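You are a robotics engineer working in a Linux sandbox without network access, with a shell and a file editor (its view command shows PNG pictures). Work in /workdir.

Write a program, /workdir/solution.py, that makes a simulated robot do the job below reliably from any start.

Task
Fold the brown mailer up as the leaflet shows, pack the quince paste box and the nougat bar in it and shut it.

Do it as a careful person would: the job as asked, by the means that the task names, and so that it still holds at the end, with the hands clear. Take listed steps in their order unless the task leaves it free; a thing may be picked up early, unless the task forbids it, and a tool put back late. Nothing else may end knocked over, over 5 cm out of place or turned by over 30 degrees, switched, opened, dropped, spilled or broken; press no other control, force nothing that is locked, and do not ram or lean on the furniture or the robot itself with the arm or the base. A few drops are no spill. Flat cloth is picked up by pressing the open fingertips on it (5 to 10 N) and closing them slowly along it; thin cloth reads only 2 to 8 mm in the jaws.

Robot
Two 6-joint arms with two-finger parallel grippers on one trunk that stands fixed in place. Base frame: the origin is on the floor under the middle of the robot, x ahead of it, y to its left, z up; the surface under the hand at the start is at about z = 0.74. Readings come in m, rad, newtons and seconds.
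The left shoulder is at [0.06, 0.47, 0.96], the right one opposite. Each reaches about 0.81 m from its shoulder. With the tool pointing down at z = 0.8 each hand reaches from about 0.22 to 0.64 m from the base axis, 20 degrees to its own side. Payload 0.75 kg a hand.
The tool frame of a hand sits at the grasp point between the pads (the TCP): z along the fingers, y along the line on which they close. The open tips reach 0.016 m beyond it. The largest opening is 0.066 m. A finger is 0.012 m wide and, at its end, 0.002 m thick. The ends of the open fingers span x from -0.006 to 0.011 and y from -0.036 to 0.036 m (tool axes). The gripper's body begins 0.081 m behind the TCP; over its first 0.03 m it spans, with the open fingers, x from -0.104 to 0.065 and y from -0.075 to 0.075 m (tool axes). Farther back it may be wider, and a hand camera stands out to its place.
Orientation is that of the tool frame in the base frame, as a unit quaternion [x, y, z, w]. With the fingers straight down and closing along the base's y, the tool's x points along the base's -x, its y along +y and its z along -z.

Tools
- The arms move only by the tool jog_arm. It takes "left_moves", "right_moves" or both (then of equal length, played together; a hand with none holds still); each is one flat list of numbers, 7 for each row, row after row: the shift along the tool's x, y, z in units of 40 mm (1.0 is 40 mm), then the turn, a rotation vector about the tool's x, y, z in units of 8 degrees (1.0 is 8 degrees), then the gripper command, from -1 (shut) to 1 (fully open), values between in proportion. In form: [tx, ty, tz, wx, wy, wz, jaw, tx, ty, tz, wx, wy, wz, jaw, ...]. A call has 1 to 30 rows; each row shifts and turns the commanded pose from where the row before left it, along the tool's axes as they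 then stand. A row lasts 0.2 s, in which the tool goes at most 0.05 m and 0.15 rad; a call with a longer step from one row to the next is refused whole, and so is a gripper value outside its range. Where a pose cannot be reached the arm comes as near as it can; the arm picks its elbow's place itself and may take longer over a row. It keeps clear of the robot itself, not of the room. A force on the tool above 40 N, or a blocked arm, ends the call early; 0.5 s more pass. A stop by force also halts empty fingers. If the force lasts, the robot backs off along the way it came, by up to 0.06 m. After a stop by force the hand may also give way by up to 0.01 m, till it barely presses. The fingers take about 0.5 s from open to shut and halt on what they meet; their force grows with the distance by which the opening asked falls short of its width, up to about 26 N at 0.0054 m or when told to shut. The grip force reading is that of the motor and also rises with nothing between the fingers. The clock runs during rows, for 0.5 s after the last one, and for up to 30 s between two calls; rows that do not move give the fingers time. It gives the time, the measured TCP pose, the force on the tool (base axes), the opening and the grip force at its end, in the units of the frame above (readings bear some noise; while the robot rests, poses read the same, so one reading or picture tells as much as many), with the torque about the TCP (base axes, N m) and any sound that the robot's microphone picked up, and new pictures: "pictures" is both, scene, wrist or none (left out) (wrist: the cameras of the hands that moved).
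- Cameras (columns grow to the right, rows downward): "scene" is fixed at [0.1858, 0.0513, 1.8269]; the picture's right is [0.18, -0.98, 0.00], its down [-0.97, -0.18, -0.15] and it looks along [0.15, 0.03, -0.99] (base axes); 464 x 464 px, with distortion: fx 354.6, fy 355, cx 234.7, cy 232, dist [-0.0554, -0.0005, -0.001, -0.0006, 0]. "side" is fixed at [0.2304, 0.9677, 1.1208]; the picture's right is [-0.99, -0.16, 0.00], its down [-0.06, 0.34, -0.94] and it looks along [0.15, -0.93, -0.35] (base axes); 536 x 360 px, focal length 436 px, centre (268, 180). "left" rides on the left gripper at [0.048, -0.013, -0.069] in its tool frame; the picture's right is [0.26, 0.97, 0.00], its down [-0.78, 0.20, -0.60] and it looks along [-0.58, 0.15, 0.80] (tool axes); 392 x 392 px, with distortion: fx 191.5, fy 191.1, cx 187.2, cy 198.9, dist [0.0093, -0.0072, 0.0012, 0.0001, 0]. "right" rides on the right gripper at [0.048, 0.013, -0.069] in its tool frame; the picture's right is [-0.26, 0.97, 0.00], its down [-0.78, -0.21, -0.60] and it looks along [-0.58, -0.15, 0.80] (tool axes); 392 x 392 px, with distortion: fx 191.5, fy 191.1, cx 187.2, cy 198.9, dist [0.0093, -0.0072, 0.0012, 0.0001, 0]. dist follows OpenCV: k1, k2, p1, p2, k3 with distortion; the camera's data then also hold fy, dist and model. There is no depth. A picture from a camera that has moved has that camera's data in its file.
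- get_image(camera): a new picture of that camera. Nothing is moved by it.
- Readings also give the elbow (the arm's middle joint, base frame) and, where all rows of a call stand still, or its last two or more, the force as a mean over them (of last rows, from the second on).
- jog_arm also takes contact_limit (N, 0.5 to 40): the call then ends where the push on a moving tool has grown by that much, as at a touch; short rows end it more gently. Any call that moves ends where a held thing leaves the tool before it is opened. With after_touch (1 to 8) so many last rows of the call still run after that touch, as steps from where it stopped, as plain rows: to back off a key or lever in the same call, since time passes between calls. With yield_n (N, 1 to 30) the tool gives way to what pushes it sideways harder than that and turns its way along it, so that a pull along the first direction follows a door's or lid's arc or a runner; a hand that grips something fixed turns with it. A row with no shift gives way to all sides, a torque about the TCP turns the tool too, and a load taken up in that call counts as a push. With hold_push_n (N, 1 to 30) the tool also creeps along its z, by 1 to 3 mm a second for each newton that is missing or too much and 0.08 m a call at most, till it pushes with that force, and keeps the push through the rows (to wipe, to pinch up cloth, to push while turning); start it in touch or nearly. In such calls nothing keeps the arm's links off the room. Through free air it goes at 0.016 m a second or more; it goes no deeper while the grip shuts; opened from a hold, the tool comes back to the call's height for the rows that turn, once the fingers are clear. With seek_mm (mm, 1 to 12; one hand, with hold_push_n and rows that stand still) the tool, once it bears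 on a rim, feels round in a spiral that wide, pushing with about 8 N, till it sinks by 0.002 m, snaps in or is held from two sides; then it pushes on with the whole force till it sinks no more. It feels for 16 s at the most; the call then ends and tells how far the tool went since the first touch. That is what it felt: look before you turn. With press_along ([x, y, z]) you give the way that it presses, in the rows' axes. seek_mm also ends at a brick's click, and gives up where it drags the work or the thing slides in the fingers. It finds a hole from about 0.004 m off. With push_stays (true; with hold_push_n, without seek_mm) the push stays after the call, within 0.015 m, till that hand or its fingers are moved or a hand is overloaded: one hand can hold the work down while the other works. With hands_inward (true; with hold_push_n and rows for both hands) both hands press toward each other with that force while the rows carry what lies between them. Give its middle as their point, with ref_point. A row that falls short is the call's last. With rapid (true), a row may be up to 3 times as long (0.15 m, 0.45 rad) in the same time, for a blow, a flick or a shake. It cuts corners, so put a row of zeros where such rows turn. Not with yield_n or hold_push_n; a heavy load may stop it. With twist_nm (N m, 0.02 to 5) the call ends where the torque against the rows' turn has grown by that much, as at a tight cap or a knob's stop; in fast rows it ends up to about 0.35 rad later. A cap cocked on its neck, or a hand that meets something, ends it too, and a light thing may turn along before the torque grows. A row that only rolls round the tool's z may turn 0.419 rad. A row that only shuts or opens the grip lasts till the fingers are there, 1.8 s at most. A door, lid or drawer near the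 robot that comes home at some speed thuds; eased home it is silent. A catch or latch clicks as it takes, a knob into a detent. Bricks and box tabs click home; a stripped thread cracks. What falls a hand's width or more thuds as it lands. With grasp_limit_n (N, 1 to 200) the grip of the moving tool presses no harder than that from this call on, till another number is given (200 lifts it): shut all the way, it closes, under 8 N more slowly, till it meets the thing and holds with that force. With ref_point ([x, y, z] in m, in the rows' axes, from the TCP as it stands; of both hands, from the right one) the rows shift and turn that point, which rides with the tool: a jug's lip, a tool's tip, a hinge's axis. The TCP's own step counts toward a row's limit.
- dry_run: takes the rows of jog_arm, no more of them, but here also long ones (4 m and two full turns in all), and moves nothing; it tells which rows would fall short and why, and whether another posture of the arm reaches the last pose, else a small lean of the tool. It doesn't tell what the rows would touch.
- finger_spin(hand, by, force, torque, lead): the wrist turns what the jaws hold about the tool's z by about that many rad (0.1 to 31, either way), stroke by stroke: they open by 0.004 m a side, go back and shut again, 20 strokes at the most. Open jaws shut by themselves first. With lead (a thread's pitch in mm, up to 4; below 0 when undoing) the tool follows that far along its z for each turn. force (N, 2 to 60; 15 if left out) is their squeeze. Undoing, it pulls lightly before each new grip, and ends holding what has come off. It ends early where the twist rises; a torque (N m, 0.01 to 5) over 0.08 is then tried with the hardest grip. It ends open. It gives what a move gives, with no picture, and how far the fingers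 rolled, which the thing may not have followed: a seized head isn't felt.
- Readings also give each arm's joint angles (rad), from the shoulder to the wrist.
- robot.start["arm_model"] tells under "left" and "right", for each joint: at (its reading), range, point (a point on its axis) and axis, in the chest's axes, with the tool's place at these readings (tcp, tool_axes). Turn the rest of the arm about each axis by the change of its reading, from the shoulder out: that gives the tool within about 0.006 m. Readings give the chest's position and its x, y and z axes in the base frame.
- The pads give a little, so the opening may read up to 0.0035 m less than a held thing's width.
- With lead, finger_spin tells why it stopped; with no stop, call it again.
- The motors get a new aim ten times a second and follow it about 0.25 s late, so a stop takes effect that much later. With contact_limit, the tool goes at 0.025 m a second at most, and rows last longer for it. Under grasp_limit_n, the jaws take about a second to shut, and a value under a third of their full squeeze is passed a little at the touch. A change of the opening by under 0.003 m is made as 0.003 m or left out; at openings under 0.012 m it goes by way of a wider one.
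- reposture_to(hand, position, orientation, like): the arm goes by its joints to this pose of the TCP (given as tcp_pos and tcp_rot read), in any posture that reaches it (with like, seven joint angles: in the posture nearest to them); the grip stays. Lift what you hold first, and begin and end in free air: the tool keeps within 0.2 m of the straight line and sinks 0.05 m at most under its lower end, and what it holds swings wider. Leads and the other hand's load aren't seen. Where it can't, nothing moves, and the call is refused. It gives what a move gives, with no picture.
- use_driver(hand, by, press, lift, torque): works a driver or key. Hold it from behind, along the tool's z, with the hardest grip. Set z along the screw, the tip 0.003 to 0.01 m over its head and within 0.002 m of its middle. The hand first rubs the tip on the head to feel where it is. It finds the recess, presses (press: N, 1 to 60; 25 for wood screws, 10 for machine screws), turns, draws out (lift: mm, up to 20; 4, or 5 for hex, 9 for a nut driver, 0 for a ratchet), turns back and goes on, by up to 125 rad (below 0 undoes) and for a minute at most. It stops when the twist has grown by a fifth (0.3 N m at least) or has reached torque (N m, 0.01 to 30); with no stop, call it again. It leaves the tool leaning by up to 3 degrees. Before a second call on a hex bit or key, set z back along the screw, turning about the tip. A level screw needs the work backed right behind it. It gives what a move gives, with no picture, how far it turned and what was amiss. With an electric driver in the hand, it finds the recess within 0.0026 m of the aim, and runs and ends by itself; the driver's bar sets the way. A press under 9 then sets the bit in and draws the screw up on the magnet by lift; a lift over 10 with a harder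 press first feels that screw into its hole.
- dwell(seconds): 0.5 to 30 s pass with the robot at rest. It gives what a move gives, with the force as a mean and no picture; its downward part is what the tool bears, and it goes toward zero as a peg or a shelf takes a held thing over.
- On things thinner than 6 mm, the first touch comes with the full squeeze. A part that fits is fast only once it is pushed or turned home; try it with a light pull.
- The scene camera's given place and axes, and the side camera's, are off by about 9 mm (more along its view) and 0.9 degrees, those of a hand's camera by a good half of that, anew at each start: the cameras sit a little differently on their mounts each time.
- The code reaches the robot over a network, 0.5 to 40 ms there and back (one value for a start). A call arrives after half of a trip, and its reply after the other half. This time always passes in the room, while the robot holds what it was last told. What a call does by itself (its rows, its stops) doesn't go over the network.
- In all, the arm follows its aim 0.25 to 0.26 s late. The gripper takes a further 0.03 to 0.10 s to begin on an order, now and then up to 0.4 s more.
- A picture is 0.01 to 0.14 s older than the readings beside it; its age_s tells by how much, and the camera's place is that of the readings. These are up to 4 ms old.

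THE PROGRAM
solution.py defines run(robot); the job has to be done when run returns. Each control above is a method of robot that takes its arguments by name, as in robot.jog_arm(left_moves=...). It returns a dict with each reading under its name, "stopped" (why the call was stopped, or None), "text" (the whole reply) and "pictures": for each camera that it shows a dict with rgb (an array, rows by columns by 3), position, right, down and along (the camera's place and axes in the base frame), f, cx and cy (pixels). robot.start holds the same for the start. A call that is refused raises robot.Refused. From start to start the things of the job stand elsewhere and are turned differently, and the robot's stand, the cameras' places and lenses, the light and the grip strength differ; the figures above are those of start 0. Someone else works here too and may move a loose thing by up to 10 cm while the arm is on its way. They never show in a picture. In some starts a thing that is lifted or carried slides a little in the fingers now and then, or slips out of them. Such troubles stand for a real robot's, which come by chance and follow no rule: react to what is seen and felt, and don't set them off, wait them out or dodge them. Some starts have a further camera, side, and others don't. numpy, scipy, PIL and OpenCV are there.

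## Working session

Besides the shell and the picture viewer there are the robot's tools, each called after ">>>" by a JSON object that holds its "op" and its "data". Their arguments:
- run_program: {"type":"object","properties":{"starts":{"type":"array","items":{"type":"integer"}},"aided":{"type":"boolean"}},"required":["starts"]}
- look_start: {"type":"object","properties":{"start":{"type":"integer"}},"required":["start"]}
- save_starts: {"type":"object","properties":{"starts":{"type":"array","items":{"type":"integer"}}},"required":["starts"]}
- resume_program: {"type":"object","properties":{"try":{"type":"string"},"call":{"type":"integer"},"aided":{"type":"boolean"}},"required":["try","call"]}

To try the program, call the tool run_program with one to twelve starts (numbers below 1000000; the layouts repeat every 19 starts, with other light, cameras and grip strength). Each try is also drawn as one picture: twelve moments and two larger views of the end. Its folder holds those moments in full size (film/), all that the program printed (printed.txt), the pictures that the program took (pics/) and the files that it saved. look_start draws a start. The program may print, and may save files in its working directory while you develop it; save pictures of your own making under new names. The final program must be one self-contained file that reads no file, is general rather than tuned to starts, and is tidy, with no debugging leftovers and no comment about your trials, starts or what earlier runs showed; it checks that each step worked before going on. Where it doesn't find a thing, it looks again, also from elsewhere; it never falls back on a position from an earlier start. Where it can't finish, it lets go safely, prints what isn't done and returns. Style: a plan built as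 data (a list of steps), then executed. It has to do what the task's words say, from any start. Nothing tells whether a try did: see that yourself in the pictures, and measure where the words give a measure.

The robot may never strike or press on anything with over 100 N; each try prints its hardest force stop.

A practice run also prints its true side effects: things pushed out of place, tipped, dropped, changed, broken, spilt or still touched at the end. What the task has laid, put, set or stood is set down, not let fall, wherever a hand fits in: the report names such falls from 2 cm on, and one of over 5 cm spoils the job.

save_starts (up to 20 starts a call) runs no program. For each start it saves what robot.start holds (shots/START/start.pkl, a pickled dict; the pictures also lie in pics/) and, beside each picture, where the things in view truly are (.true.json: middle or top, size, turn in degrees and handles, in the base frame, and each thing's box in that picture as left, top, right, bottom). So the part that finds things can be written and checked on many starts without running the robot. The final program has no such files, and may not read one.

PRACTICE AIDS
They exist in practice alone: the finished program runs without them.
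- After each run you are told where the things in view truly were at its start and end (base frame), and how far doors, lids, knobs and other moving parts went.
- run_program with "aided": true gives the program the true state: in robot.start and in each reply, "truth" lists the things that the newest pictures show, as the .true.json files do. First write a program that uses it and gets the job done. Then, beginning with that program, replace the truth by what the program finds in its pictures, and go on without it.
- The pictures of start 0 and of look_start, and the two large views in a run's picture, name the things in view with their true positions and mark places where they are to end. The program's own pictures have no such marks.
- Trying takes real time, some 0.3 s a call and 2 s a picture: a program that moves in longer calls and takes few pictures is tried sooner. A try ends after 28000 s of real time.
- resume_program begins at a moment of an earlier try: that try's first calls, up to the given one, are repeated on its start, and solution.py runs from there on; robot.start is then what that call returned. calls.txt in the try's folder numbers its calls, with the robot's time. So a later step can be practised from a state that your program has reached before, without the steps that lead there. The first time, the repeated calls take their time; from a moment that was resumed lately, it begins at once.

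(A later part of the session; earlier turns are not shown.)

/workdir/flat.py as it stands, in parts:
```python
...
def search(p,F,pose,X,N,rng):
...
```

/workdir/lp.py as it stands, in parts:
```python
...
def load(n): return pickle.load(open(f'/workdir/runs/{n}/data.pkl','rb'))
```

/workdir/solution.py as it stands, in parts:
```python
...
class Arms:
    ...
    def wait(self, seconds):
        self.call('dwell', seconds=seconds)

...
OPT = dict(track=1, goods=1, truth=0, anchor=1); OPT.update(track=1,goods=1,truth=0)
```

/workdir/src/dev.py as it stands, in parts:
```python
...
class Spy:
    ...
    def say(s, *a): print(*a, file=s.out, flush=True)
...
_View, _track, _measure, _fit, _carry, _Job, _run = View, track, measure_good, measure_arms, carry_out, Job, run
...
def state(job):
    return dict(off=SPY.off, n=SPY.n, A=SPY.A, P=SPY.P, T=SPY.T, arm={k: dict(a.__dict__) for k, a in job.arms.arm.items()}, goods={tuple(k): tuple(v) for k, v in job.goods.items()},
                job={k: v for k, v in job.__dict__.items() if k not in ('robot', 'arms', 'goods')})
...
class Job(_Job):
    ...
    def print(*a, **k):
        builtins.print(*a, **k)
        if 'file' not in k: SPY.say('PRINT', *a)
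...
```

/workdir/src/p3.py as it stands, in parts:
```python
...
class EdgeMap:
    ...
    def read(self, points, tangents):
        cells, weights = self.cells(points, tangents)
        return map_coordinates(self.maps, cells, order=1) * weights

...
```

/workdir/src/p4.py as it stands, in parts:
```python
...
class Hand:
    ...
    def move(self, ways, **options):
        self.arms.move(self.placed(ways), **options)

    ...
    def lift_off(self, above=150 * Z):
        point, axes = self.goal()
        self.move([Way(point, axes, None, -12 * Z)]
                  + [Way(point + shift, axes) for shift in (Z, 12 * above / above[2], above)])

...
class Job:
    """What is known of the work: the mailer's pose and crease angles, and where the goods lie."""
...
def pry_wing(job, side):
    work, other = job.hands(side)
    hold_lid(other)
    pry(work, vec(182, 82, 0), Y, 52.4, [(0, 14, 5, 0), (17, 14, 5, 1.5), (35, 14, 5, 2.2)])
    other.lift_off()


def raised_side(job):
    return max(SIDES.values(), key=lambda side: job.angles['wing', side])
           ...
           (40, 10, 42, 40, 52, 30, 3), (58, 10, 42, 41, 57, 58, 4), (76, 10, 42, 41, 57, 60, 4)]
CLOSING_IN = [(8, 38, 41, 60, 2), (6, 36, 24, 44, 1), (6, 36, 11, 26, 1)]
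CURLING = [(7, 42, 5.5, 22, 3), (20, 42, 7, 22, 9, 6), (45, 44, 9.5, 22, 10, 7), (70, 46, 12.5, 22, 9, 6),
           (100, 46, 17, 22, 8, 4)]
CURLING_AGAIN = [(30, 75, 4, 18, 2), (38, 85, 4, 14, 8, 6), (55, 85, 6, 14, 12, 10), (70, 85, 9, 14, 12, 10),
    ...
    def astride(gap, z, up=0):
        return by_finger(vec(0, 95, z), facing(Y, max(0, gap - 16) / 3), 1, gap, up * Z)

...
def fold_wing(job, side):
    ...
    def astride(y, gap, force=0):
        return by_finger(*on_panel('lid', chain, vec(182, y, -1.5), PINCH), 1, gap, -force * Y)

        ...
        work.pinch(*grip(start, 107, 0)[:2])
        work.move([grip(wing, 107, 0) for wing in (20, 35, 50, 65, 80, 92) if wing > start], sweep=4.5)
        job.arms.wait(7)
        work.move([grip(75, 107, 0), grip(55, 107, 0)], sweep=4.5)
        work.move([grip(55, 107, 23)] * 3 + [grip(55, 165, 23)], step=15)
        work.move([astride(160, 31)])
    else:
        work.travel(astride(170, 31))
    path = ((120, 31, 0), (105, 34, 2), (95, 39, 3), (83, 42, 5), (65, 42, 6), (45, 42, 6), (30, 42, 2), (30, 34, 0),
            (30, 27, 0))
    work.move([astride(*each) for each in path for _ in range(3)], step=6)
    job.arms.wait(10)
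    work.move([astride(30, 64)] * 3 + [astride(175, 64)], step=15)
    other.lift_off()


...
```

```bash
cd /workdir && cat src/p5.py src/dev.py; cat sm.sh lg.sh mk.sh
```

```text
# ---------------------------------------------------------------------------------------------
# Actions: the goods

def grip_axes(arm, point, yaw, tilt=0):
    """Of the two ways to grip across a direction, the one that twists the wrist least."""
    def twist(axes):
        try:
            return abs(arm.solve(point, axes)[5])
        except Trouble:
            return np.inf
    return min((lean(0, tilt, yaw + half) for half in (0, 180)), key=twist)


def find_good(job, good):
    """Look for a good where it was last seen, then from other places. Returns the arm that saw it."""
    x, y, _ = job.pose
    spots = [vec(370, y + good.side * 380), vec(360, y + good.side * 220), vec(x, y), vec(470, y + good.side * 300),
             vec(290, y + good.side * 300), vec(360, y + good.side * 540), vec(360, y - good.side * 300)]
    if good in job.goods:
        spots.insert(0, job.goods.pop(good).middle[:2])
    for spot in spots:
        arm = job.arms.arm[good.side if good.side * (spot[1] - y) > -60 else -good.side]
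        way = Way(vec(*spot, TABLE + 200) + vec(35, arm.side * 60, 0), lean(-90 * arm.side, 17, 0), OPEN)
        try:
            job.arms.travel({arm: [way, way]})
        except Trouble:
            continue
        place = job.measure(arm, good, spot)
        if place:
            job.goods[good] = place
            return arm
        job.park()
    raise Trouble(f'the {good.name} is nowhere to be seen')


def holds(arm, size):
    return abs(arm.width - size[1]) < 5


def take(job, arm, good):
    """Grip a good across its width. It is measured again on the way down, in case it was moved."""
    for height in (130, 50, 50, 50):
        place = job.goods[good]
        axes = grip_axes(arm, place.middle, place.yaw)
        job.arms.travel({arm: [Way(place.middle + height * Z, axes, OPEN)] * 2})
        now = job.measure(arm, good, place.middle[:2])
        if now is None:
            raise Trouble(f'the {good.name} is no longer there')
        job.goods[good] = now
        if height == 50 and np.linalg.norm(now.middle - place.middle) < 6:
            break
    axes = grip_axes(arm, now.middle, now.yaw)
    job.arms.travel({arm: [Way(now.middle + 45 * Z, axes)]})
    job.arms.move({arm: [Way(now.middle, axes)]}, step=12)
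    job.arms.move({arm: [Way(now.middle, axes, 0)] * 8}, resumes=0, grasp_limit_n=20)
    if not holds(arm, now.size):
        put(job, arm, OPEN)
        raise Trouble(f'the {good.name} is not in the fingers')


def put(job, arm, gap):
    """Open the fingers and draw them out."""
    point, axes = arm.goal
    job.arms.move({arm: [Way(point, axes, gap)] * 5}, grasp_limit_n=200)
    job.arms.move({arm: [Way(point - back * axes[:, 2], axes) for back in (20, 100)]}, step=20)


def crowding(job, good):
    """How far a good reaches into the room that the hands need beside the mailer."""
    if good not in job.goods:
        return np.inf
    middle, yaw, size = job.goods[good]
    half = (size[0] * abs(np.sin(np.radians(yaw))) + size[1] * abs(np.cos(np.radians(yaw)))) / 2
    return 292 + half - good.side * (middle[1] - folding_place(job)[1])


def make_room(job, good):
    arm = find_good(job, good)
    if crowding(job, good) > 0:
        take(job, arm, good)
        point, axes = arm.goal
        shift = good.side * (crowding(job, good) + 25) * Y
        job.arms.move({arm: [Way(point + each, axes) for each in (8 * Z, shift + 8 * Z, shift + Z)]},
                      step=15, resumes=0)
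        put(job, arm, OPEN)
        job.goods[good] = job.goods[good]._replace(middle=point + shift)
        find_good(job, good)


def footprint(job, good):
    """Where a good lies in the mailer's frame, and how far it reaches from there in x and y."""
    (middle, yaw, size), (origin, frame) = job.goods[good], floor_frame(job.pose)
    return (middle - origin) @ frame, abs(turn(Z, yaw - job.pose[2])) @ size / 2


def is_packed(job, good):
    return good in job.goods and (abs(footprint(job, good)[0]) < (42, 45, 48)).all()


def free_slot(job, good):
    """Where to release a good: along the front or back wall, or else on top of the other one.
    Returns the place in the mailer's frame, and the tilt that leans the hand away from the wall."""
    _, width, height = job.goods[good].size
    others = [footprint(job, other) for other in job.goods if other != good and is_packed(job, other)]
    for end in (1, -1):
        if all(abs(end * good.slot - middle[0]) > half[0] + width / 2 - 2 for middle, half in others):
            return vec(end * good.slot, 0, 12 + height / 2), end * good.tilt
    middle, half = others[0]
    return vec(np.clip(middle[0], -15, 15), 0, middle[2] + half[2] + 5 + height / 2), 0


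def pack(job, good):
    """Carry a good over the side wall and lay it in. If that fails, it goes back where it was."""
    arm = find_good(job, good)
    if is_packed(job, good):
        return
    take(job, arm, good)
    (point, axes), size = arm.goal, job.goods[good].size
    (origin, frame), (slot, tilt) = floor_frame(job.pose), free_slot(job, good)
    slot, height = origin + frame @ slot, max(point[2] + 25, TABLE + 110)
    lifted = Way(vec(*point[:2], height), axes)
    try:
        laid = frame @ grip_axes(arm, slot, 90, tilt)
        job.arms.move({arm: [lifted]}, step=20, resumes=0)
        job.arms.move({arm: arm.route([Way(origin + frame @ vec(-10, arm.side * 160, 115), laid),
                                       Way(slot - 85 * laid[:, 2], laid)])}, step=25, resumes=0)
        if not holds(arm, size):
            raise Trouble(f'the {good.name} has slipped out of the fingers')
        job.arms.move({arm: [Way(slot, laid)]}, step=12, resumes=0)
    except Trouble:
        job.arms.wait(1)
        if holds(arm, size):
            job.arms.travel({arm: [Way(vec(*arm.goal[0][:2], height), arm.goal[1]), lifted]})
            job.arms.move({arm: [Way(point + Z, axes)]}, step=12)
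        else:
            job.goods[good] = job.goods[good]._replace(middle=arm.goal[0])
        raise
    put(job, arm, size[1] + 6)
    job.goods[good] = Place(slot, job.pose[2] + 90, size)
    find_good(job, good)


# ---------------------------------------------------------------------------------------------
# The plan

EAR_IN, UPRIGHT, TRIES = 77, 85, 4
LEFT, RIGHT, NEAR = 1, -1, 'near'

# action and lack are called with the job and the subject; lack tells how much is missing of the
# step's result. After two attempts a lack of `slack` is accepted. rests gives the angles at which
# the creases that the action works on should come to rest. The steps in `needs` are checked, and
# repeated if need be, before each attempt.
Step = namedtuple('Step', 'name action subject lack slack rests needs', defaults=(0, {}, ()))


def crease(name, side):
    return name if name in PANELS else (name, side)


def short_of(least):
    """By how many degrees the named creases are bent too little."""
    return lambda job, side: max(angle - job.angles[crease(name, side)] for name, angle in least.items())


def astray(job, place):
    return max(abs(job.pose[:2] - place(job)).max() - 8, 2 * (abs(job.pose[2]) - 6))


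def wings_flat(job, _):
    return min(7 - job.angles['wing', raised_side(job)], 8 - job.angles['back'])


def walls_leaning(job, side):
    return 0 if job.standing(LEFT) or job.standing(RIGHT) else short_of({'front': UPRIGHT, 'back': UPRIGHT})(job, side)


def flap_flat(job, side):
    return 17 - job.roll(side)


def wall_loose(job, side):
    return (side not in job.clicked) + 2 * (not job.standing(side))


def lid_ajar(job, _):
    return 175 - job.angles['back'] - job.angles['lid']


def unpacked(job, good):
    return not is_packed(job, good)


ROOM = [Step('make room beside the mailer', make_room, good, crowding) for good in (QUINCE, NOUGAT)]
TO_FLAT_PLACE, TO_FOLDING_PLACE, TO_PACKING_PLACE = (
    Step('slide the mailer into place', drag, place, astray, 4) for place in (flat_place, folding_place, packing_place))
WING_RAISED = Step('raise a wing', pry_wing, NEAR, wings_flat, 1, {'wing': 11}, [TO_FLAT_PLACE])
FRONT_RAISED = Step('raise the front wall', pry_front_wall, NEAR, short_of({'front': 19}), 4, {'front': 26},
                    [TO_FOLDING_PLACE])
EARS_IN = {side: Step('fold the ears in', fold_ears, side, short_of({'front ear': EAR_IN, 'back ear': EAR_IN}), 7,
                      {'front ear': 85, 'back ear': 85}, [TO_FOLDING_PLACE]) for side in (LEFT, RIGHT)}
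WALLS_UPRIGHT = Step('set the walls upright', square_walls, NEAR, walls_leaning, 6, {'front': 88, 'back': 88})
SIDE_RAISED = {side: Step('raise a side wall', pry_side_wall, side, flap_flat, 3, {'inner': 23},
                          [TO_FOLDING_PLACE]) for side in (LEFT, RIGHT)}
TUCK_CREASED = Step('fold the tuck flap', crease_tuck, LEFT, short_of({'lid': -12, 'tuck': 50}), 8,
                    {'lid': 5, 'tuck': 59})

PLAN = [
    Step('find the flat mailer', calibrate, None, lambda job, _: job.scene is None),
    *ROOM,
    Step('lift the back wall', lift_back_wall, None, short_of({'back': 34}), 6, {'back': 47, 'lid': 0},
         [TO_FLAT_PLACE, WING_RAISED]),
    Step('fold the front wall up', fold_front_wall, NEAR, short_of({'front': 83}), 4, {'front': 90, 'front ears': -25},
         [TO_FOLDING_PLACE, FRONT_RAISED]),
    Step('fold the back wall up', fold_back_wall, NEAR, short_of({'back': 84}), 4,
         {'back': 92, 'lid': -48, 'back ears': -44}, [TO_FOLDING_PLACE]),
    *EARS_IN.values(),
    *[Step('roll a side wall in', roll_side_wall, side, wall_loose, 1,
           {'outer': 90, 'top': 90, 'inner': 90, 'front ear': 90, 'back ear': 90},
           [TO_FOLDING_PLACE, EARS_IN[side], WALLS_UPRIGHT, SIDE_RAISED[side]]) for side in (LEFT, RIGHT)],
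    *[Step('fold a wing in', fold_wing, side, short_of({'wing': 87}), 7, {'wing': 92}, [TO_FOLDING_PLACE])
      for side in (LEFT, RIGHT)],
    Step('pack the quince paste box', pack, QUINCE, unpacked, needs=[TO_PACKING_PLACE]),
    Step('pack the nougat bar', pack, NOUGAT, unpacked),
    TUCK_CREASED,
    Step('shut the lid', shut_lid, LEFT, lid_ajar, 0, {'lid': 91, 'tuck': 88}, [TUCK_CREASED]),
]


def carry_out(job, step):
    """Repeat a step's action till its result is seen."""
    attempts = 0
    while step.lack(job, step.subject) > (step.slack if attempts >= 2 else 0):
        if attempts == TRIES:
            raise Trouble(f'{TRIES} attempts to {step.name} have failed')
        attempts += 1
        for need in step.needs:
            carry_out(job, need)
        subject = job.near_side() if step.subject == NEAR else step.subject
        try:
            step.action(job, subject)
        except Trouble as trouble:
            print(f'{step.name}: {trouble}')
            job.back_off()
        if job.scene is not None:
            job.look({crease(name.rstrip('s'), side): angle for name, angle in step.rests.items()
                      for side in ((LEFT, RIGHT) if name.endswith('s') else [subject])})


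def run(robot):
    job = Job(robot)
    for index, step in enumerate(PLAN):
        try:
            carry_out(job, step)
        except Trouble as trouble:
            job.back_off()
            print(f'Stopped: {trouble}. Not done: ' + '; '.join(each.name for each in PLAN[index:]))
            return
    print('The mailer is folded, packed and shut.')


# ======================================================================= development only
import pickle, time, traceback
np.set_printoptions(precision=1, suppress=True, linewidth=200)
NM = {'front wall': 'front', 'back wall': 'back', 'lid': 'lid', 'tuck flap': 'tuck'}
for _s, _n in ((1, 'left'), (-1, 'right')):
    for _a, _b in (('front ear', 'front ear'), ('back ear', 'back ear'), ('lid wing', 'wing'), ('outer wall', 'outer'), ('wall top', 'top'), ('inner wall', 'inner')):
        NM[f'{_n} {_a}'] = (_b, _s)
def short(k): return k[0].upper() if isinstance(k, str) else ''.join(w[0] for w in k[0].split()) + 'LR'[k[1] < 0]
def show(A): return ' '.join(f'{short(k)}={v:.0f}' for k, v in A.items() if abs(v) > 1.5)
class Spy:
    def __init__(s, robot):
        s.robot, s.start, s.Refused, s.n, s.T, s.A, s.P = robot, robot.start, robot.Refused, 0, {}, {}, None
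        s.out = open('out.txt', 'w'); s.job = None; s.pics = []; s.data = []; s.moves = []; s.clock = 0; s.off = None; s.eat(s.start); s.lastA = {}
    def eat(s, r):
        s.clock = r.get('clock', s.clock)
        for t in r.get('truth', []):
            s.T[t['name']] = t
            if t['name'] == 'brown mailer': s.P = s.mine(vec(t['centre'][0] * 1000, t['centre'][1] * 1000, (t['yaw'] + 180) % 180 - 90))
            elif 'now' in t: s.A[NM[t['name'][13:]]] = t['now']
    def mine(s, p):
        if s.off is None: return p
        a, b = s.off
        return b + turn(Z, b[2] - a[2]) @ (p - a)
    def say(s, *a): print(*a, file=s.out, flush=True)
    def __getattr__(s, name):
        def f(**k):
            r = getattr(s.robot, name)(**k); s.n += 1; s.eat(r)
            if name == 'get_image': s.pics.append(r['pictures'][k['camera']])
            elif s.job:
                t = f'  {s.n} {s.clock:.0f}s {name[:3]}'
                for a in s.job.arms.arm.values():
                    if a.name + '_moves' in k or k.get('hand') == a.name:
                        a.read(r); p = a.fingertips(a.joints)[0]; o, M = floor_frame(s.job.pose)
                        t += f" {a.name[0].upper()}{np.round((p - o) @ M).astype(int).tolist()} e{np.round((p - a.goal[0]) @ M, 1).tolist()} F{np.linalg.norm(r[a.name + '_contact_force']):.0f} w{a.width:.0f}".replace(', ', ',')
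                        s.moves.append((s.n, a.name, a.aim, a.joints, a.trend, a.force))
                if r.get('stopped'): t += ' STOP ' + r['stopped'][:90]
                if r.get('heard'): t += ' HEARD ' + r['heard']
                if 'out of reach' in r['text']: t += ' OUT OF REACH'; print(r['text'][:900], file=s.out)
                ch = {k_: v for k_, v in s.A.items() if abs(v - s.lastA.get(k_, 0)) > 1.9}; s.lastA.update(ch)
                if s.P is not None and abs(s.P - s.job.pose).max() > 1.9: t += f' dP{np.round(s.P - s.job.pose).astype(int).tolist()}'
                s.say(t, '|', ' '.join(f'{short(k_)}={v:.0f}' for k_, v in ch.items()))
            return r
        return f
_View, _track, _measure, _fit, _carry, _Job, _run = View, track, measure_good, measure_arms, carry_out, Job, run
class View(_View):
    def __init__(s, picture, pose=None): _View.__init__(s, picture, pose); s.raw = ({k: v for k, v in picture.items()}, pose)
def track(views, pose, angles, expected, settled):
    t = time.process_time()
    est = _track(views, pose, angles, expected, settled) if OPT['track'] else None
    true = (SPY.P.copy(), {**angles, **SPY.A}) if SPY.P is not None else None
    SPY.data.append(('look', SPY.step, [v.raw for v in views], pose.copy(), dict(angles), expected, true, est))
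    if est: SPY.say('SEEN', est[0], show(est[1]), f'{time.process_time() - t:.0f}s')
    else: SPY.say('LOST')
    if true and est:
        bad = [f'{short(k)}={v:.0f}/{true[1][k]:.0f}' for k, v in est[1].items() if abs(v - true[1][k]) > (9 if 'ear' in k[0] else 4.5)]
        if bad or abs(est[0] - true[0]).max() > 2.9: SPY.say('DIFF', est[0] - true[0], *bad)
    return true if true and OPT['truth'] else est
def measure_good(view, good, *more):
    est = _measure(view, good, *more) if OPT['goods'] else None
    t = SPY.T.get(good.name); true = t and Place(vec(*SPY.mine(1000 * np.array(t['centre']))[:2], 1000 * t['centre'][2]), t['yaw'], good.size)
    SPY.data.append(('good', SPY.step, view.raw, tuple(good), true and tuple(true), est and tuple(est), more))
    SPY.say('GOOD', good.name[:3], true and (true.middle, true.yaw), est and (est.middle, round(est.yaw), est.size))
    return est if OPT['goods'] and not (true and OPT['truth']) else true
def measure_arms(arms, shots, guess):
    SPY.data.append(('cal', [(a.name, q, v.raw) for a, q, v in shots], guess, SPY.P))
    e, p = _fit(arms, shots, guess)
    SPY.say('CAL', p, 'true', SPY.P)
    for a in arms: SPY.say('  ', a.name, e[a] / Arm.ERROR_SPREAD)
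    if SPY.P is not None and SPY.off is None:
        SPY.off = (SPY.P.copy(), p.copy()); SPY.P = p.copy()
    return e, p
def state(job):
    return dict(off=SPY.off, n=SPY.n, A=SPY.A, P=SPY.P, T=SPY.T, arm={k: dict(a.__dict__) for k, a in job.arms.arm.items()}, goods={tuple(k): tuple(v) for k, v in job.goods.items()},
                job={k: v for k, v in job.__dict__.items() if k not in ('robot', 'arms', 'goods')})
def carry_out(job, step):
    if step not in PLAN or SPY.depth:
        if step.lack(job, step.subject) > 0: SPY.say(f'NEED {step.name} call {SPY.n}')
        return _carry(job, step)
    i = PLAN.index(step); SPY.step = (i, step.name)
    if i < SPY.first or i > OPT.get('last', 99): return
    SPY.states[i] = pickle.dumps(state(job)); SPY.say(f'STEP {i} {step.name} call {SPY.n} t={SPY.clock:.0f}')
    SPY.depth = 1; _carry(job, step); SPY.depth = 0
class Job(_Job):
    def __init__(s, robot):
        _Job.__init__(s, robot) if not OPT.get('resume') else s.restore(robot)
        SPY.job = s
    def restore(s, robot):
        name, i = OPT['resume']; S = pickle.loads(pickle.load(open(f'/workdir/runs/{name}/states.pkl', 'rb'))[i])
        s.robot = robot; s.arms = Arms.__new__(Arms); s.arms.robot = robot; s.arms.heard = ''; s.arms.arm = {}
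        for k, d in S['arm'].items(): s.arms.arm[k] = Arm.__new__(Arm); s.arms.arm[k].__dict__.update(d)
        s.__dict__.update(S['job']); s.goods = {Good(*k): Place(*v) for k, v in S['goods'].items()}
        SPY.first, SPY.n, SPY.off = i, S['n'], S.get('off')
        if 'truth' in robot.start: SPY.A, SPY.P, SPY.T = {**S['A'], **SPY.A}, S['P'], S['T']
def run(robot):
    global SPY, print
    SPY = Spy(robot); SPY.states, SPY.first, SPY.step, SPY.depth = {}, 0, None, 0
    import builtins
    def print(*a, **k):
        builtins.print(*a, **k)
        if 'file' not in k: SPY.say('PRINT', *a)
    try: _run(SPY)
    except Exception: SPY.say(traceback.format_exc()); builtins.print('CRASH')
    finally:
        SPY.say('END', SPY.n, SPY.clock, time.process_time())
        pickle.dump(SPY.states, open('states.pkl', 'wb')); pickle.dump((SPY.data, SPY.moves), open('data.pkl', 'wb'))
# sm.sh run : one-line-per-step summary
grep -E "^(STEP|NEED|PRINT|END|CAL|Trace|DIFF|LOST)|STOP" runs/$1/out.txt | grep -v "held thing" | sed -E 's/^STEP ([0-9]+) .* call ([0-9]+) .*/\n\1@\2/; s/^NEED (.*) call.*/[\1]/; s/slide the mailer into place/slide/' | cut -c1-150 | tr '\n' ' '; echo
# lg.sh run from to : compact log
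awk "/STEP $2 /,/STEP $3 |END/" runs/$1/out.txt | sed -E 's/ jog / /; s/stopped in row//; s/the commanded pose is now the( measured)?( one)?//; s/\(the readings are from after the stop\)?//' | cut -c1-${4:-130}
# mk.sh "OPT dict args"  -> dev build;  mk.sh final -> clean build
if [ "$1" = final ]; then cat src/p[1-5].py > solution.py; else
(cat src/p[1-5].py src/dev.py; echo "OPT = dict(track=1, goods=1, truth=0, anchor=1); OPT.update($1)") > solution.py; fi
python -m py_compile solution.py
```

```bash
cd /workdir && cat td.py t5.py t6.py; ls runs | tail -20; nproc; free -g
```

```text
"""tracker data"""
import pickle,glob,sys,time
exec(''.join(open(f'/workdir/src/p{i}.py').read() for i in range(1,6)))
np.set_printoptions(precision=1,suppress=True,linewidth=200)
def short(k): return k[0].upper() if isinstance(k, str) else ''.join(w[0] for w in k[0].split()) + 'LR'[k[1] < 0]
def show(A): return ' '.join(f'{short(k)}={v:.0f}' for k, v in A.items() if abs(v) > 1.5)
def recs(run,kind='look'): return [r for r in pickle.load(open(f'/workdir/runs/{run}/data.pkl','rb'))[0] if r[0]==kind]
def views_of(r): return [View(p,pose) for p,pose in r[2]]
def up(v,s): return cv2.resize(np.clip(v.rgb,0,255).astype(np.uint8)[...,::-1],None,fx=s,fy=s,interpolation=cv2.INTER_CUBIC)
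def crop(v,pose,im,s,size):
    c=(v.project(vec(pose[0]+30,pose[1],790))+.5)*s;x,y=np.clip(c-size/2,0,np.array(im.shape[1::-1])-size).astype(int);return im[y:y+size,x:x+size]
def overlay(r,pose,A,S=(1.6,1.6,3.4),size=520,bg=None):
    M=[EdgeMap(v) for v in views_of(r)];out=[]
    for (m,p,t),s in zip(edges_seen(M,pose,A),S):
        im=up(m.view,s) if not bg else cv2.cvtColor(cv2.resize(np.clip(m.maps.max(0)*110,0,255).astype(np.uint8),None,fx=s,fy=s),cv2.COLOR_GRAY2BGR)
        for q in (m.view.project(p)+.5)*s-.5: cv2.circle(im,tuple(np.round(q*8).astype(int).tolist()),7,(0,0,255),-1,cv2.LINE_AA,3)
        out.append(crop(m.view,pose,im,s,size))
    return np.hstack(out)
def plot(xs,curves,mark,title,W=375,H=200):
    im=np.full((H,W,3),255,np.uint8);lo,hi=min(map(min,curves)),max(map(max,curves));X_=lambda x:(x-xs[0])/(xs[-1]-xs[0])*(W-10)+5
    for c,col in zip(curves,((255,0,0),(0,0,255),(0,150,0),(0,0,0))): cv2.polylines(im,[np.c_[X_(xs),H-5-(np.array(c)-lo)/(hi-lo+1e-9)*(H-25)].astype(np.int32)],False,col,1,cv2.LINE_AA)
    cv2.line(im,(int(X_(mark)),0),(int(X_(mark)),H),(150,150,150));cv2.putText(im,f'{title} {lo:.0f}..{hi:.0f}',(4,14),0,.45,(0,0,0));return im
"""t5.py runs [P overrides] : tracker against truth"""
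exec(open('td.py').read()); cv2.setNumThreads(1)
import multiprocessing as mp
if len(sys.argv)>2: P.update(eval(f'dict({sys.argv[2]})'))
def one(a):
    run,i,r=a; _,step,raw,pose,A,exp,true,est=r; t=time.process_time()
    fixed=[(n,s) for s in(1,-1) if A['outer',s]>85 and A['top',s]>85 for n in('outer','top','inner','front ear','back ear')]
    fixed+=[k for k,v in A.items() if abs(v)<1.5]; A={k:(0 if abs(v)<1.5 else v) for k,v in A.items()}
    if any(k[0]=='inner' and v==23 for k,v in exp.items()): exp={k:v for k,v in exp.items() if k[0]=='inner'}
    p,B=track(views_of(r),pose,A,exp,fixed) or (true[0]+99,A)
    return run,i,step[0],p-true[0],{k:(B[k],true[1][k]) for k in B},time.process_time()-t
jobs=[(run,i,r) for run in sys.argv[1].split(',') for i,r in enumerate(recs(run)) if r[6]]
res=mp.Pool(2).map(one,jobs,1); E={}
for run,i,st,dp,d,t in res:
    bad=[f'{short(k)}={a:.0f}/{b:.0f}' for k,(a,b) in d.items() if abs(a-b)>(3.5 if short(k)[0] not in 'ti' else 6)]
    if bad or abs(dp[:2]).max()>1.9 or abs(dp[2])>1.2: print(run,i,f's{st}',dp,*bad)
    for k,(a,b) in d.items():
        if abs(b)>3: E.setdefault(short(k).rstrip('LR') or 'L',[]).append(a-b)
D=np.array([r[3] for r in res]);print(len(res),'pose mean',D.mean(0),'sd',D.std(0),'t',np.mean([r[5] for r in res]).round(1),max(r[5] for r in res).__round__(1))
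print(*[f'{k} {np.median(v):.1f}±{1.48*np.median(abs(np.array(v)-np.median(v))):.1f}' for k,v in E.items()],sep='  ')
exec(open('td.py').read())
rows=[]
for run,step,name in (('058_start13',10,('wing',1)),('058_start10',11,('wing',-1)),('058_start4',10,('wing',1))):
    r=[r for r in recs(run) if r[1][0]==step and name in r[5]][0]; A=r[6][1]; M=[EdgeMap(v) for v in views_of(r)]
    pose=best_shift(M,r[6][0],A,.5,6); print(pose-r[6][0],r[7][0]-r[6][0],A[name],r[7][1][name])
    pan=carried_by(name); U=unexplained(M,pose,A,[i for i in range(len(NAMES)) if i not in pan])
    xs=np.arange(-10,112,2.); cur=[[agreement([m],pose,{**A,name:x},pan) for x in xs] for m in U]
    out=[]
    for (m,p,t),s in zip(edges_seen(M,pose,A),(2.6,2.6,6)):
        im=up(m.view,s); pp=[q for q in edges_seen([m],pose,A,pan)][0][1]
        for q in (m.view.project(pp[::2])+.5)*s-.5: cv2.circle(im,tuple(np.round(q*8).astype(int).tolist()),7,(0,0,255),-1,cv2.LINE_AA,3)
        c=(m.view.project(floor_frame(pose)[0]+vec(90,name[1]*70,110))+.5)*s;x,y=np.clip(c-190,0,np.array(im.shape[1::-1])-380).astype(int); out.append(im[y:y+380,x:x+380])
    rows.append(np.hstack(out+[plot(xs,cur+[np.sum(cur,0)],A[name],run,380,380)]))
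cv2.imwrite('v.png',np.vstack(rows))
046_start14
046_start2
047_start2
048_start14
048_start3
049_start14
050_start14
051_start14
052_start14
053_start14
054_start14
055_start14
056_start11
056_start5
057_start4
057_start6
058_start10
058_start13
058_start4
058_start8
2
               total        used        free      shared  buff/cache   available
Mem:               3           0           3           0           0           3
Swap:              0           0           0
```

```bash
cd /workdir && sh lg.sh 058_start8 9 10 150 | grep -v " rep " | head -120
```

```text
STEP 9 roll a side wall in call 388 t=948
NEED raise a side wall call 388
  389 963s L[5,59,157] e[5.5,21.6,7.3] F6 w14 dP[0, -2, 1] | 
  390 965s L[0,36,149] e[0.0,-0.6,-0.9] F9 w14 dP[0, -2, 1] | 
  391 966s L[-3,38,13] e[-2.8,0.9,0.5] F2 w14 dP[0, -2, 1] | 
  392 968s L[-3,38,5] e[-3.0,0.9,2.7] F36 w14 | 
  393 969s L[-3,38,5] e[-3.0,0.9,2.7] F25 w14 | 
  394 973s R[0,-198,153] e[-0.3,0.2,-0.1] F2 w66 | 
  395 974s R[-3,-197,15] e[-3.4,-0.1,-0.0] F2 w66 | 
  396 978s R[2,-191,3] e[1.5,-3.8,1.8] F26 w66 | 
  397 982s R[3,-157,59] e[2.5,-0.1,3.7] F9 w66 | tR=6 iR=57
  398 984s R[-2,-197,43] e[-1.6,-0.3,-0.5] F7 w66 | tR=0 iR=26
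  399 986s R[1,-198,164] e[1.3,-0.6,0.2] F3 w66 | 
  400 988s L[0,38,153] e[-0.0,0.6,1.3] F3 w14 | 
  401 994s L[44,193,208] e[-5.6,-21.8,-7.3] F7 w66 R[50,-216,215] e[-0.1,-0.5,-0.4] F6 w66 | 
  402 996s L[49,214,215] e[-0.8,-0.9,-0.4] F7 w66 R[50,-216,215] e[-0.1,-0.6,-0.3] F6 w66 | 
SEEN [375.5 -11.   -2.2] F=89 B=89 L=-49 feL=90 beL=90 oL=92 tL=87 iL=90 feR=88 beR=90 wR=7 iR=25 6s
DIFF [-2.   1.6  0.4] tL=87/92
  408 1010s L[6,58,158] e[6.1,21.3,8.2] F8 w14 dP[2, -2, 0] | 
  409 1011s L[1,36,150] e[1.2,-0.7,0.2] F8 w14 dP[2, -2, 0] | 
  410 1012s L[-2,35,12] e[-2.5,-1.8,-0.2] F3 w14 dP[2, -2, 0] | 
  411 1014s L[-3,36,4] e[-2.7,-1.4,2.4] F31 w14 dP[2, -2, 0] | 
  412 1015s L[-3,36,4] e[-2.6,-1.3,2.4] F30 w14 dP[2, -2, 0] | 
  413 1018s R[-3,-250,84] e[-2.8,-0.1,0.3] F2 w0 dP[2, -2, 0] | 
  414 1019s R[1,-241,7] e[0.7,-1.3,-0.2] F5 w0 dP[2, -2, 0] | 
  415 1021s R[1,-214,5] e[0.6,0.4,0.9] F4 w0 dP[2, -2, 0] | 
  416 1022s R[0,-204,27] e[0.5,1.2,1.1] F4 w0 dP[2, -2, 0] | oR=4 tR=3 iR=34
  417 1024s R[1,-188,48] e[0.6,1.6,1.3] F4 w0 dP[2, -2, 0] | oR=10 tR=7 iR=42
  418 1026s R[1,-167,68] e[0.7,0.8,0.7] F5 w0 dP[2, -2, 0] | oR=21 tR=10 iR=50
  419 1028s R[-1,-156,74] e[-1.4,0.3,0.3] F4 w30 dP[2, -2, 0] | oR=36
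  420 1030s R[0,-132,77] e[0.1,0.9,2.4] F6 w58 dP[2, -2, 0] | oR=54
  421 1032s R[0,-101,76] e[-0.0,1.4,-0.3] F5 w61 dP[2, -2, 0] | beR=88 oR=72 feR=88
  422 1034s R[2,-79,74] e[2.4,0.3,-1.0] F10 w61 dP[2, -2, 0] | beR=90 oR=90 tR=7 iR=41 feR=90
  423 1036s R[0,-87,69] e[-0.4,-1.0,-0.7] F4 w44 dP[2, -2, 0] | iR=37
  424 1038s R[-1,-91,69] e[-0.8,-0.7,0.6] F4 w26 dP[2, -2, 0] | tR=4 iR=35
  425 1040s R[0,-93,67] e[-0.1,-0.6,1.9] F17 w22 dP[2, -2, 0] | iR=33
  426 1041s R[0,-90,65] e[0.2,-0.0,-0.4] F12 w23 dP[2, -2, 0] | tR=16 iR=46
  427 1043s R[1,-88,62] e[0.6,-0.8,-1.6] F12 w18 dP[2, -2, 0] | tR=42 iR=67
  428 1045s R[-1,-85,55] e[-0.9,0.3,-3.2] F6 w22 dP[2, -2, 0] | tR=50 iR=81
  429 1046s R[-2,-87,41] e[-2.2,-1.4,-3.8] F6 w22 dP[2, -2, 0] | oR=88 iR=105
  430 1057s dwe dP[2, -3, 0] | iR=107
  431 1058s R[-3,-84,38] e[-2.8,0.6,0.1] F12 w23 dP[2, -3, 0] | oR=90 tR=47
  432 1060s R[1,-85,31] e[0.9,0.1,4.2] F9 w23 dP[2, -3, 0] | tR=44 iR=117
  433 1061s R[1,-84,28] e[1.1,-1.0,-0.4] F8 w24 dP[2, -3, 0] | 
  434 1062s R[0,-81,20] e[0.4,-0.5,0.7] F4 w29 dP[2, -3, 0] | iR=114
  435 1065s R[-1,-91,22] e[-1.2,-0.8,-1.2] F16 w8 dP[2, -3, 0] | tR=57 iR=122
  436 1066s R[-1,-91,22] e[-0.7,-0.8,9.6] F23 w8 dP[2, -3, 0] | 
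  437 1067s R[0,-91,21] e[-0.5,-0.8,9.3] F32 w8 dP[2, -3, 0] | tR=60 iR=120
  438 1068s R[-1,-91,21] e[-0.8,-0.8,6.3] F8 w8 dP[2, -3, 0] | 
  439 1071s R[0,-89,120] e[0.4,-0.5,-0.3] F4 w33 dP[2, -4, 0] | beR=86 tR=32 wR=9 iR=72 feR=86
  440 1073s L[2,34,152] e[1.7,-2.6,-0.0] F2 w14 dP[2, -3, 0] | oR=52
  441 1074s L[3,199,201] e[3.5,-1.2,1.5] F7 w14 dP[2, -3, 0] | 
  442 1078s R[0,-89,121] e[0.1,-1.2,0.7] F8 w60 dP[2, -3, 0] | 
  444 1080s R[0,-89,75] e[-0.2,-0.7,-0.3] F3 w60 dP[2, -3, 0] | oR=50 iR=80
  445 1082s R[0,-89,67] e[0.1,-0.6,1.1] F10 w60 dP[2, -3, 0] | iR=88
  446 1084s R[0,-87,151] e[0.4,0.6,1.4] F4 w60 dP[1, -3, 0] | oR=48 iR=72
  447 1090s L[48,214,211] e[-2.2,-1.4,-4.1] F6 w66 R[43,-197,205] e[-6.6,18.3,-9.8] F7 w66 dP[1, -3, 0] | 
  448 1092s L[51,216,213] e[0.9,0.6,-1.7] F6 w66 R[49,-216,215] e[-0.6,-0.8,-0.1] F6 w66 dP[1, -3, 0] | 
SEEN [375.5 -13.   -3. ] F=89 B=89 L=-49 feL=90 beL=90 oL=92 tL=87 iL=90 feR=85 beR=89 wR=7 oR=49 tR=56 iR=46 9s
DIFF [-1.   0.6 -0.4] tL=87/92 tR=56/32 iR=46/72
  454 1109s L[6,58,157] e[5.9,21.4,7.1] F8 w14 | 
  455 1110s L[1,38,149] e[1.0,0.8,-0.9] F5 w14 | 
  456 1112s L[-2,38,10] e[-1.7,1.2,-2.1] F3 w14 | 
  457 1113s L[-2,38,4] e[-1.8,1.4,2.3] F31 w14 | 
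  458 1114s L[-2,38,4] e[-1.8,1.4,2.3] F30 w14 | 
  459 1118s R[-1,-250,83] e[-1.4,-0.5,-0.2] F3 w0 | 
  460 1119s R[-1,-239,9] e[-0.6,1.0,1.5] F4 w0 | 
  461 1120s R[1,-214,4] e[1.3,0.9,0.4] F5 w0 | 
  462 1122s R[1,-203,29] e[0.6,2.0,2.3] F3 w0 | 
  463 1124s R[0,-189,48] e[0.4,1.2,1.0] F5 w0 | 
  464 1126s R[0,-166,69] e[-0.0,1.8,1.6] F4 w0 | 
  465 1128s R[-3,-156,74] e[-2.6,0.5,0.6] F2 w30 | 
  466 1130s R[-1,-130,76] e[-0.6,3.0,1.5] F4 w58 | 
  467 1132s R[0,-97,87] e[0.3,4.8,10.5] F22 w59 | oR=73 feR=88
  468 1133s R[-1,-79,75] e[-1.5,0.8,-0.4] F7 w61 dP[2, -1, 0] | beR=90 oR=90 feR=90
  469 1136s R[-2,-86,69] e[-1.9,-0.1,-0.7] F2 w44 dP[2, -2, 0] | 
  470 1138s R[-2,-91,67] e[-1.9,-0.2,-1.5] F3 w26 dP[2, -2, 0] | 
  471 1140s R[0,-90,62] e[-0.1,0.6,-0.9] F5 w19 dP[2, -2, 0] | 
  472 1142s R[0,-89,64] e[0.3,0.4,-0.6] F2 w14 dP[2, -2, 0] | tR=43 iR=79
  473 1143s R[-3,-90,55] e[-2.7,-1.1,-6.6] F8 w15 dP[2, -2, 0] | oR=88 tR=50 iR=106
  474 1145s R[-6,-88,48] e[-5.9,-0.0,-9.7] F1 w14 STOP  4 (right hand): the held thing left the tool;  dP[2, -2, -1] | iR=115
  475 1146s L[-1,36,4] e[-1.2,-0.9,2.3] F28 w14 R[-6,-89,49] e[-5.6,-0.4,-9.0] F4 w14 dP[2, -3, -1] | 
  476 1148s R[-6,-89,46] e[-5.5,0.0,-4.1] F7 w16 dP[2, -3, -1] | 
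  477 1159s dwe dP[2, -4, -1] | 
  478 1161s R[1,-86,34] e[0.7,-1.1,-3.2] F13 w21 dP[2, -4, -1] | oR=90 tR=46 iR=113
  479 1162s R[3,-85,29] e[2.6,-0.2,2.5] F16 w23 dP[2, -4, -1] | tR=48
  480 1164s R[0,-84,24] e[0.5,-1.9,-4.4] F9 w24 dP[2, -4, -1] | 
  481 1165s R[-1,-82,16] e[-1.2,-1.9,-3.3] F3 w29 dP[2, -4, -1] | 
  482 1169s R[1,-91,18] e[0.9,-1.3,-4.6] F12 w8 dP[2, -4, -1] | tR=58 iR=122
  483 1170s R[1,-92,18] e[1.3,-1.5,6.0] F23 w8 dP[2, -4, -1] | 
  484 1171s R[1,-92,18] e[1.4,-1.7,5.9] F29 w8 dP[2, -4, -1] | tR=60
  485 1172s R[1,-92,18] e[1.4,-1.8,6.0] F34 w8 dP[2, -4, -1] | iR=119
  486 1172s R[0,-92,18] e[0.1,-1.9,3.0] F11 w8 dP[2, -4, -1] | 
  487 1175s R[0,-89,117] e[0.4,0.5,-2.6] F3 w33 dP[2, -5, -1] | beR=86 tR=34 iR=72 feR=86
  488 1177s L[-1,36,152] e[-0.9,-1.5,-0.4] F3 w14 dP[2, -4, -1] | oR=52
  489 1179s L[1,199,198] e[0.6,-0.8,-2.0] F6 w14 dP[2, -4, -1] | 
  490 1182s R[0,-90,117] e[0.5,-2.3,-3.4] F7 w60 dP[2, -4, -1] | 
  492 1184s R[0,-90,76] e[-0.1,-1.7,0.7] F3 w60 dP[2, -4, -1] | iR=78
  493 1186s R[1,-89,67] e[0.6,-0.8,1.3] F14 w60 dP[2, -4, -1] | oR=50 iR=88
  494 1188s R[-1,-89,150] e[-1.1,-0.7,-0.1] F3 w60 dP[0, -7, -1] | iR=72
  495 1195s L[46,214,207] e[-4.2,-0.8,-7.8] F2 w66 R[42,-197,204] e[-7.8,18.1,-11.1] F3 w66 dP[0, -7, -1] | 
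  496 1196s L[49,215,208] e[-0.6,0.3,-6.9] F5 w66 R[51,-215,213] e[0.9,0.1,-1.9] F7 w66 dP[0, -7, -1] | 
SEEN [373.5 -19.   -4. ] F=90 B=88 L=-48 feL=90 beL=90 oL=92 tL=87 iL=90 feR=85 beR=89 wR=7 oR=51 tR=56 iR=48 9s
DIFF [-2.   0.6 -0.4] tL=87/92 tR=56/33 iR=48/72
  502 1213s L[7,59,157] e[7.1,21.7,7.0] F6 w14 dP[2, -1, 0] | 
  503 1214s L[0,37,151] e[0.1,-0.0,1.0] F8 w14 dP[2, -1, 0] | 
  504 1216s L[-2,37,11] e[-2.2,-0.3,-1.0] F3 w14 dP[2, -1, 0] | 
  505 1217s L[-3,36,4] e[-2.5,-0.6,2.2] F33 w14 dP[2, -1, 0] | 
  506 1218s L[-3,36,4] e[-2.5,-0.6,2.3] F29 w14 dP[2, -1, 0] | 
  507 1222s R[-1,-249,83] e[-1.2,0.1,-0.2] F3 w0 dP[2, -1, 0] | 
  508 1223s R[1,-238,10] e[1.5,1.2,2.3] F4 w0 dP[2, -1, 0] | 
  509 1224s R[1,-215,4] e[1.3,-0.0,0.3] F5 w0 dP[2, -1, 0] | 
  510 1226s R[3,-202,28] e[2.8,3.0,1.4] F5 w0 dP[2, -2, 0] | 
  511 1228s R[1,-188,49] e[0.8,1.9,2.1] F5 w0 dP[2, -2, 0] | 
  512 1230s R[1,-166,70] e[1.2,1.6,2.6] F4 w0 dP[2, -2, 0] | 
  513 1232s R[-3,-156,74] e[-2.7,0.2,-0.2] F2 w30 dP[2, -2, 0] | 
  514 1234s R[-1,-132,75] e[-1.2,1.2,0.9] F5 w58 dP[2, -2, 0] | 
  515 1236s R[-1,-98,87] e[-0.7,4.4,10.8] F23 w59 dP[2, -2, 0] | oR=73 feR=88
  516 1238s R[-1,-79,74] e[-0.7,0.1,-1.2] F6 w61 dP[2, -2, 0] | beR=90 oR=90 feR=90
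  517 1239s R[-1,-86,70] e[-1.0,0.2,-0.4] F3 w44 dP[2, -2, 0] | 
```

```bash
cd /workdir && cat > rolls.py <<'E'
import re,sys,glob
for run in sys.argv[1:]:
    L=open(f'runs/{run}/out.txt').read().split('\n')
    A={}
    seq=[]
    for i,l in enumerate(L):
        for k,v in re.findall(r'(\w+)=(-?\d+)',l.split('|')[-1]) if '|' in l else []: A[k]=int(v)
        seq.append(dict(A))
    for i,l in enumerate(L):
        if ' dwe' in l and i>8 and any(' w2' in x or ' w1' in x for x in L[i-3:i]) and re.search(r'[LR]\[-?\d,-?(8|9)\d,[3-6]\d\]',L[i-1]):
            s=re.search(r' ([LR])\[',L[i-1]).group(1)
            out=[]
            for j in range(i-6,i+12):
                m=re.search(s+r'\[(-?\d+),(-?\d+),(-?\d+)\] e\[(.*?),(.*?),(.*?)\] F(\d+) w(\d+)',L[j])
                a=seq[j]
                t=f"{a.get('t'+s,0)}/{a.get('i'+s,0)}"
                if j<i and m: out.append(f"({abs(int(m.group(2)))},{m.group(3)} w{m.group(8)}){t}")
                elif not out or out[-1]!=t: out.append(t)
                if 'click' in L[j]: out.append('CLK')
            dp=re.search(r'dP\[(.*?)\]',L[i-1])
            print(run,s,L[i].split()[0],'dP',dp and dp.group(1),' '.join(out))
E
python rolls.py 053_start14 055_start14 056_start11 056_start5 057_start4 057_start6 058_start10 058_start13 058_start4 058_start8
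```

```text
053_start14 R 497 dP 1, -2, 0 (91,72 w23)2/33 (93,68 w22)2/31 (90,67 w22)12/42 (87,65 w22)33/50 (87,52 w22)76/60 (86,41 w21)98/55 98/55 98/59 98/57 98/60 98/63 93/70
053_start14 R 581 dP None (90,69 w22)59/40 (92,63 w22)59/40 (89,62 w23)59/40 (86,59 w22)64/40 (86,50 w22)88/50 (86,40 w22)93/60 97/60 97/58 97/62 97/64 88/77 86/80 70/110
055_start14 R 496 dP None (90,68 w26)4/34 (92,67 w21)4/32 (90,66 w22)13/43 (86,65 w22)35/48 (85,52 w22)84/48 (84,41 w22)99/52 99/54 99/60 70/110 80/100 CLK 80/100 80/98
056_start11 L 354 dP None (91,68 w26)4/36 (93,67 w22)4/31 (90,65 w23)17/44 (86,63 w22)39/50 (85,54 w22)78/50 (85,43 w22)95/52 99/52 99/60 99/57 70/110 80/100 CLK 80/100 80/98
056_start11 R 439 dP None (90,71 w26)6/30 (92,69 w22)4/28 (89,67 w22)18/38 (86,64 w22)48/38 (85,53 w22)92/38 (85,44 w21)99/52 99/54 99/59 69/111 80/100 CLK 80/100
056_start5 L 346 dP None (90,69 w26)6/36 (92,67 w22)6/32 (89,66 w23)16/42 (87,62 w17)51/58 (84,52 w21)87/49 (86,42 w21)98/55 98/57 98/59 70/110 81/99 CLK 81/99
056_start5 R 410 dP 0, -2, 0 (91,69 w27)6/36 (92,67 w21)4/33 (90,66 w22)14/45 (86,64 w22)39/48 (84,54 w22)78/48 (85,41 w22)98/51 98/54 98/60 70/110 80/100 CLK 80/100
057_start6 L 329 dP 1, 3, 0 (92,68 w26)7/38 (94,67 w22)4/35 (91,65 w23)16/46 (87,65 w23)33/52 (86,53 w22)67/66 (87,40 w22)87/66 91/66 94/60 99/60 99/58 71/109 74/106 78/102
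057_start6 R 395 dP None (90,69 w26)5/31 (91,67 w22)5/31 (90,66 w22)15/39 (85,64 w22)42/42 (84,55 w22)77/51 (86,41 w22)98/55 98/55 98/60 98/65 98/60 69/111 73/107 80/100 CLK 80/100
058_start10 L 321 dP 2, 2, 0 (92,68 w27)7/37 (93,67 w22)5/33 (91,66 w22)18/42 (87,64 w22)42/42 (85,53 w22)86/44 (86,41 w22)97/53 97/53 99/60 70/110 74/107 80/100 CLK 80/100
058_start10 R 387 dP 3, -1, 0 (90,70 w26)6/32 (91,69 w22)6/30 (89,66 w22)16/41 (85,64 w22)46/41 (85,52 w22)90/41 (85,42 w22)98/52 98/56 98/54 98/58 70/110 81/100 CLK 81/100
058_start13 L 350 dP 3, 2, 0 (92,68 w26)7/36 (94,67 w22)5/36 (91,66 w23)17/44 (87,64 w23)38/52 (85,52 w22)79/52 (87,39 w22)98/55 98/55 98/60 98/57 71/109 74/106 80/100 CLK 80/100
058_start13 R 415 dP 3, -1, 0 (91,69 w27)6/35 (92,67 w22)6/31 (90,66 w22)18/41 (86,64 w23)45/41 (84,54 w22)85/41 (85,42 w23)99/48 99/52 99/59 72/108 78/102 CLK 80/102 80/99
058_start4 L 322 dP None (91,69 w26)5/35 (93,67 w22)5/31 (90,66 w23)14/42 (86,64 w22)40/44 (85,55 w22)78/44 (87,41 w23)92/57 96/57 98/57 98/60 98/57 98/59 70/110 72/110 80/100 CLK 80/100
058_start4 R 388 dP -1, -2, 1 (91,68 w26)6/38 (93,67 w22)6/34 (90,66 w23)15/46 (86,64 w22)30/66 (85,54 w22)59/75 (86,40 w22)70/86 73/86 73/88 70/110 74/106 80/100 CLK 80/100
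058_start8 L 365 dP None (89,70 w27)5/30 (90,68 w22)5/30 (88,67 w22)19/37 (84,64 w22)48/37 (84,53 w22)93/37 (83,42 w23)99/51 99/55 99/58 99/60 71/109 75/105 81/99 CLK 81/99
058_start8 R 430 dP 2, -2, 0 (91,69 w26)4/35 (93,67 w22)4/33 (90,65 w23)16/46 (88,62 w18)42/67 (85,55 w22)50/81 (87,41 w22)50/105 50/107 47/107 44/117 44/114 57/122 60/120 32/72
058_start8 R 477 dP 2, -3, -1 (90,62 w19)32/72 (89,64 w14)43/79 (90,55 w15)50/106 (88,48 w14)50/115 (89,49 w14)50/115 (89,46 w16)50/115 50/115 46/113 48/113 58/122 60/122 60/119 34/72
058_start8 R 525 dP 2, -3, 0 (90,62 w19)34/72 (89,63 w14)44/84 (90,55 w15)50/106 (89,51 w14)50/112 (89,51 w14)50/112 (88,47 w15)50/116 50/116 47/111 50/111 48/111 58/122 60/120 34/72
058_start8 R 572 dP None (90,67 w26)34/72 (90,62 w18)34/72 (90,65 w14)31/86 (90,58 w13)54/102 (89,53 w12)54/112 (88,51 w13)42/126 42/126 46/109 50/113 47/110 58/122 60/120 34/76
```

```bash
cd /workdir
python - <<'E'
import re
s=open('src/p4.py').read()
old=s[s.index("    path = ((120, 31, 0), (105, 34, 2)"):s.index("    other.lift_off()\n\n\nOFF_SIDE_WALL")]
new='''    path = ((120, 31, 0), (105, 34, 2), (95, 39, 3), (84, 42, 5), (70, 40, 6), (60, 36, 6), (55, 31, 6), (53, 25, 5),
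            (51, 20, 4), (50, 15, 3))
    work.move([astride(*each) for each in path for _ in range(3)], step=6)
    job.arms.wait(11)
    work.move([astride(50, 64)] * 3 + [astride(175, 64)], step=15)
'''
s=s.replace(old,new)
open('src/p4.py','w').write(s)
d=open('src/dev.py').read()
d=d.replace("""                s.say(t, '|',""","""                s.snaps[s.n] = pickle.dumps({**state(s.job), 'T': {}})
                s.say(t, '|',""")
d=d.replace("s.lastA = {}\n","s.lastA = {}; s.snaps = {}\n",1)
d=d.replace("""name, i = OPT['resume']; S = pickle.loads(pickle.load(open(f'/workdir/runs/{name}/states.pkl', 'rb'))[i])""",
"""name, i, *n = OPT['resume']; S = pickle.loads(pickle.load(open(f'/workdir/runs/{name}/{"snaps" if n else "states"}.pkl', 'rb'))[n[0] if n else i])""")
d=d.replace("""        s.__dict__.update(S['job']);""","""        for a in s.arms.arm.values(): a.read(robot.start)
        s.__dict__.update(S['job']);""")
d=d.replace("""    try: _run(SPY)
""","""    try: exec(OPT['exp'], {**globals(), 'job': Job(SPY)}) if OPT.get('exp') else _run(SPY)
""")
d=d.replace("pickle.dump(SPY.states,","pickle.dump(SPY.snaps, open('snaps.pkl', 'wb')); pickle.dump(SPY.states,")
open('src/dev.py','w').write(d)
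E
cat > mk.sh <<'E'
# mk.sh "OPT dict args" [experiment file] -> dev build;  mk.sh final -> clean build
if [ "$1" = final ]; then cat src/p[1-5].py > solution.py; else
(cat src/p[1-5].py src/dev.py; echo "OPT = dict(track=1, goods=1, truth=0, anchor=1); OPT.update($1)"; [ -n "$2" ] && echo "OPT['exp'] = r'''" && cat $2 && echo "'''") > solution.py; fi
python -m py_compile solution.py
E
python - <<'E'
s=open('/workdir/src/p4.py').read()
s=s.replace("""CLOSING_IN = [(8, 38, 41, 60, 2), (6, 36, 24, 44, 1), (6, 36, 11, 26, 1)]
CURLING = [(7, 42, 5.5, 22, 3), (20, 42, 7, 22, 9, 6), (45, 44, 9.5, 22, 10, 7), (70, 46, 12.5, 22, 9, 6),
           (100, 46, 17, 22, 8, 4)]""","""CLOSING_IN = [(8, 38, 41, 60, 2), (6, 36, 24, 44, 1), (6, 34, 9, 26, 1)]
CURLING = [(5, 38, 3, 22, 3), (18, 38, 4.5, 22, 10, 7), (45, 40, 7, 22, 11, 8), (70, 42, 10.5, 22, 9, 7),
           (100, 44, 16, 22, 8, 4)]""")
open('/workdir/src/p4.py','w').write(s)
E
sh mk.sh "track=1,goods=1,truth=1,resume=('058_start8',9),last=11"; grep -n "^ *38[6-9]\|^ *39[01]" runs/058_start8/calls.txt | cut -c1-120
```

```text
386:386 948.2 s get_image
387:387 948.2 s get_image
388:388 948.2 s get_image
389:389 963.3 s jog_arm
390:390 964.6 s jog_arm
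391:391 966.2 s jog_arm
```

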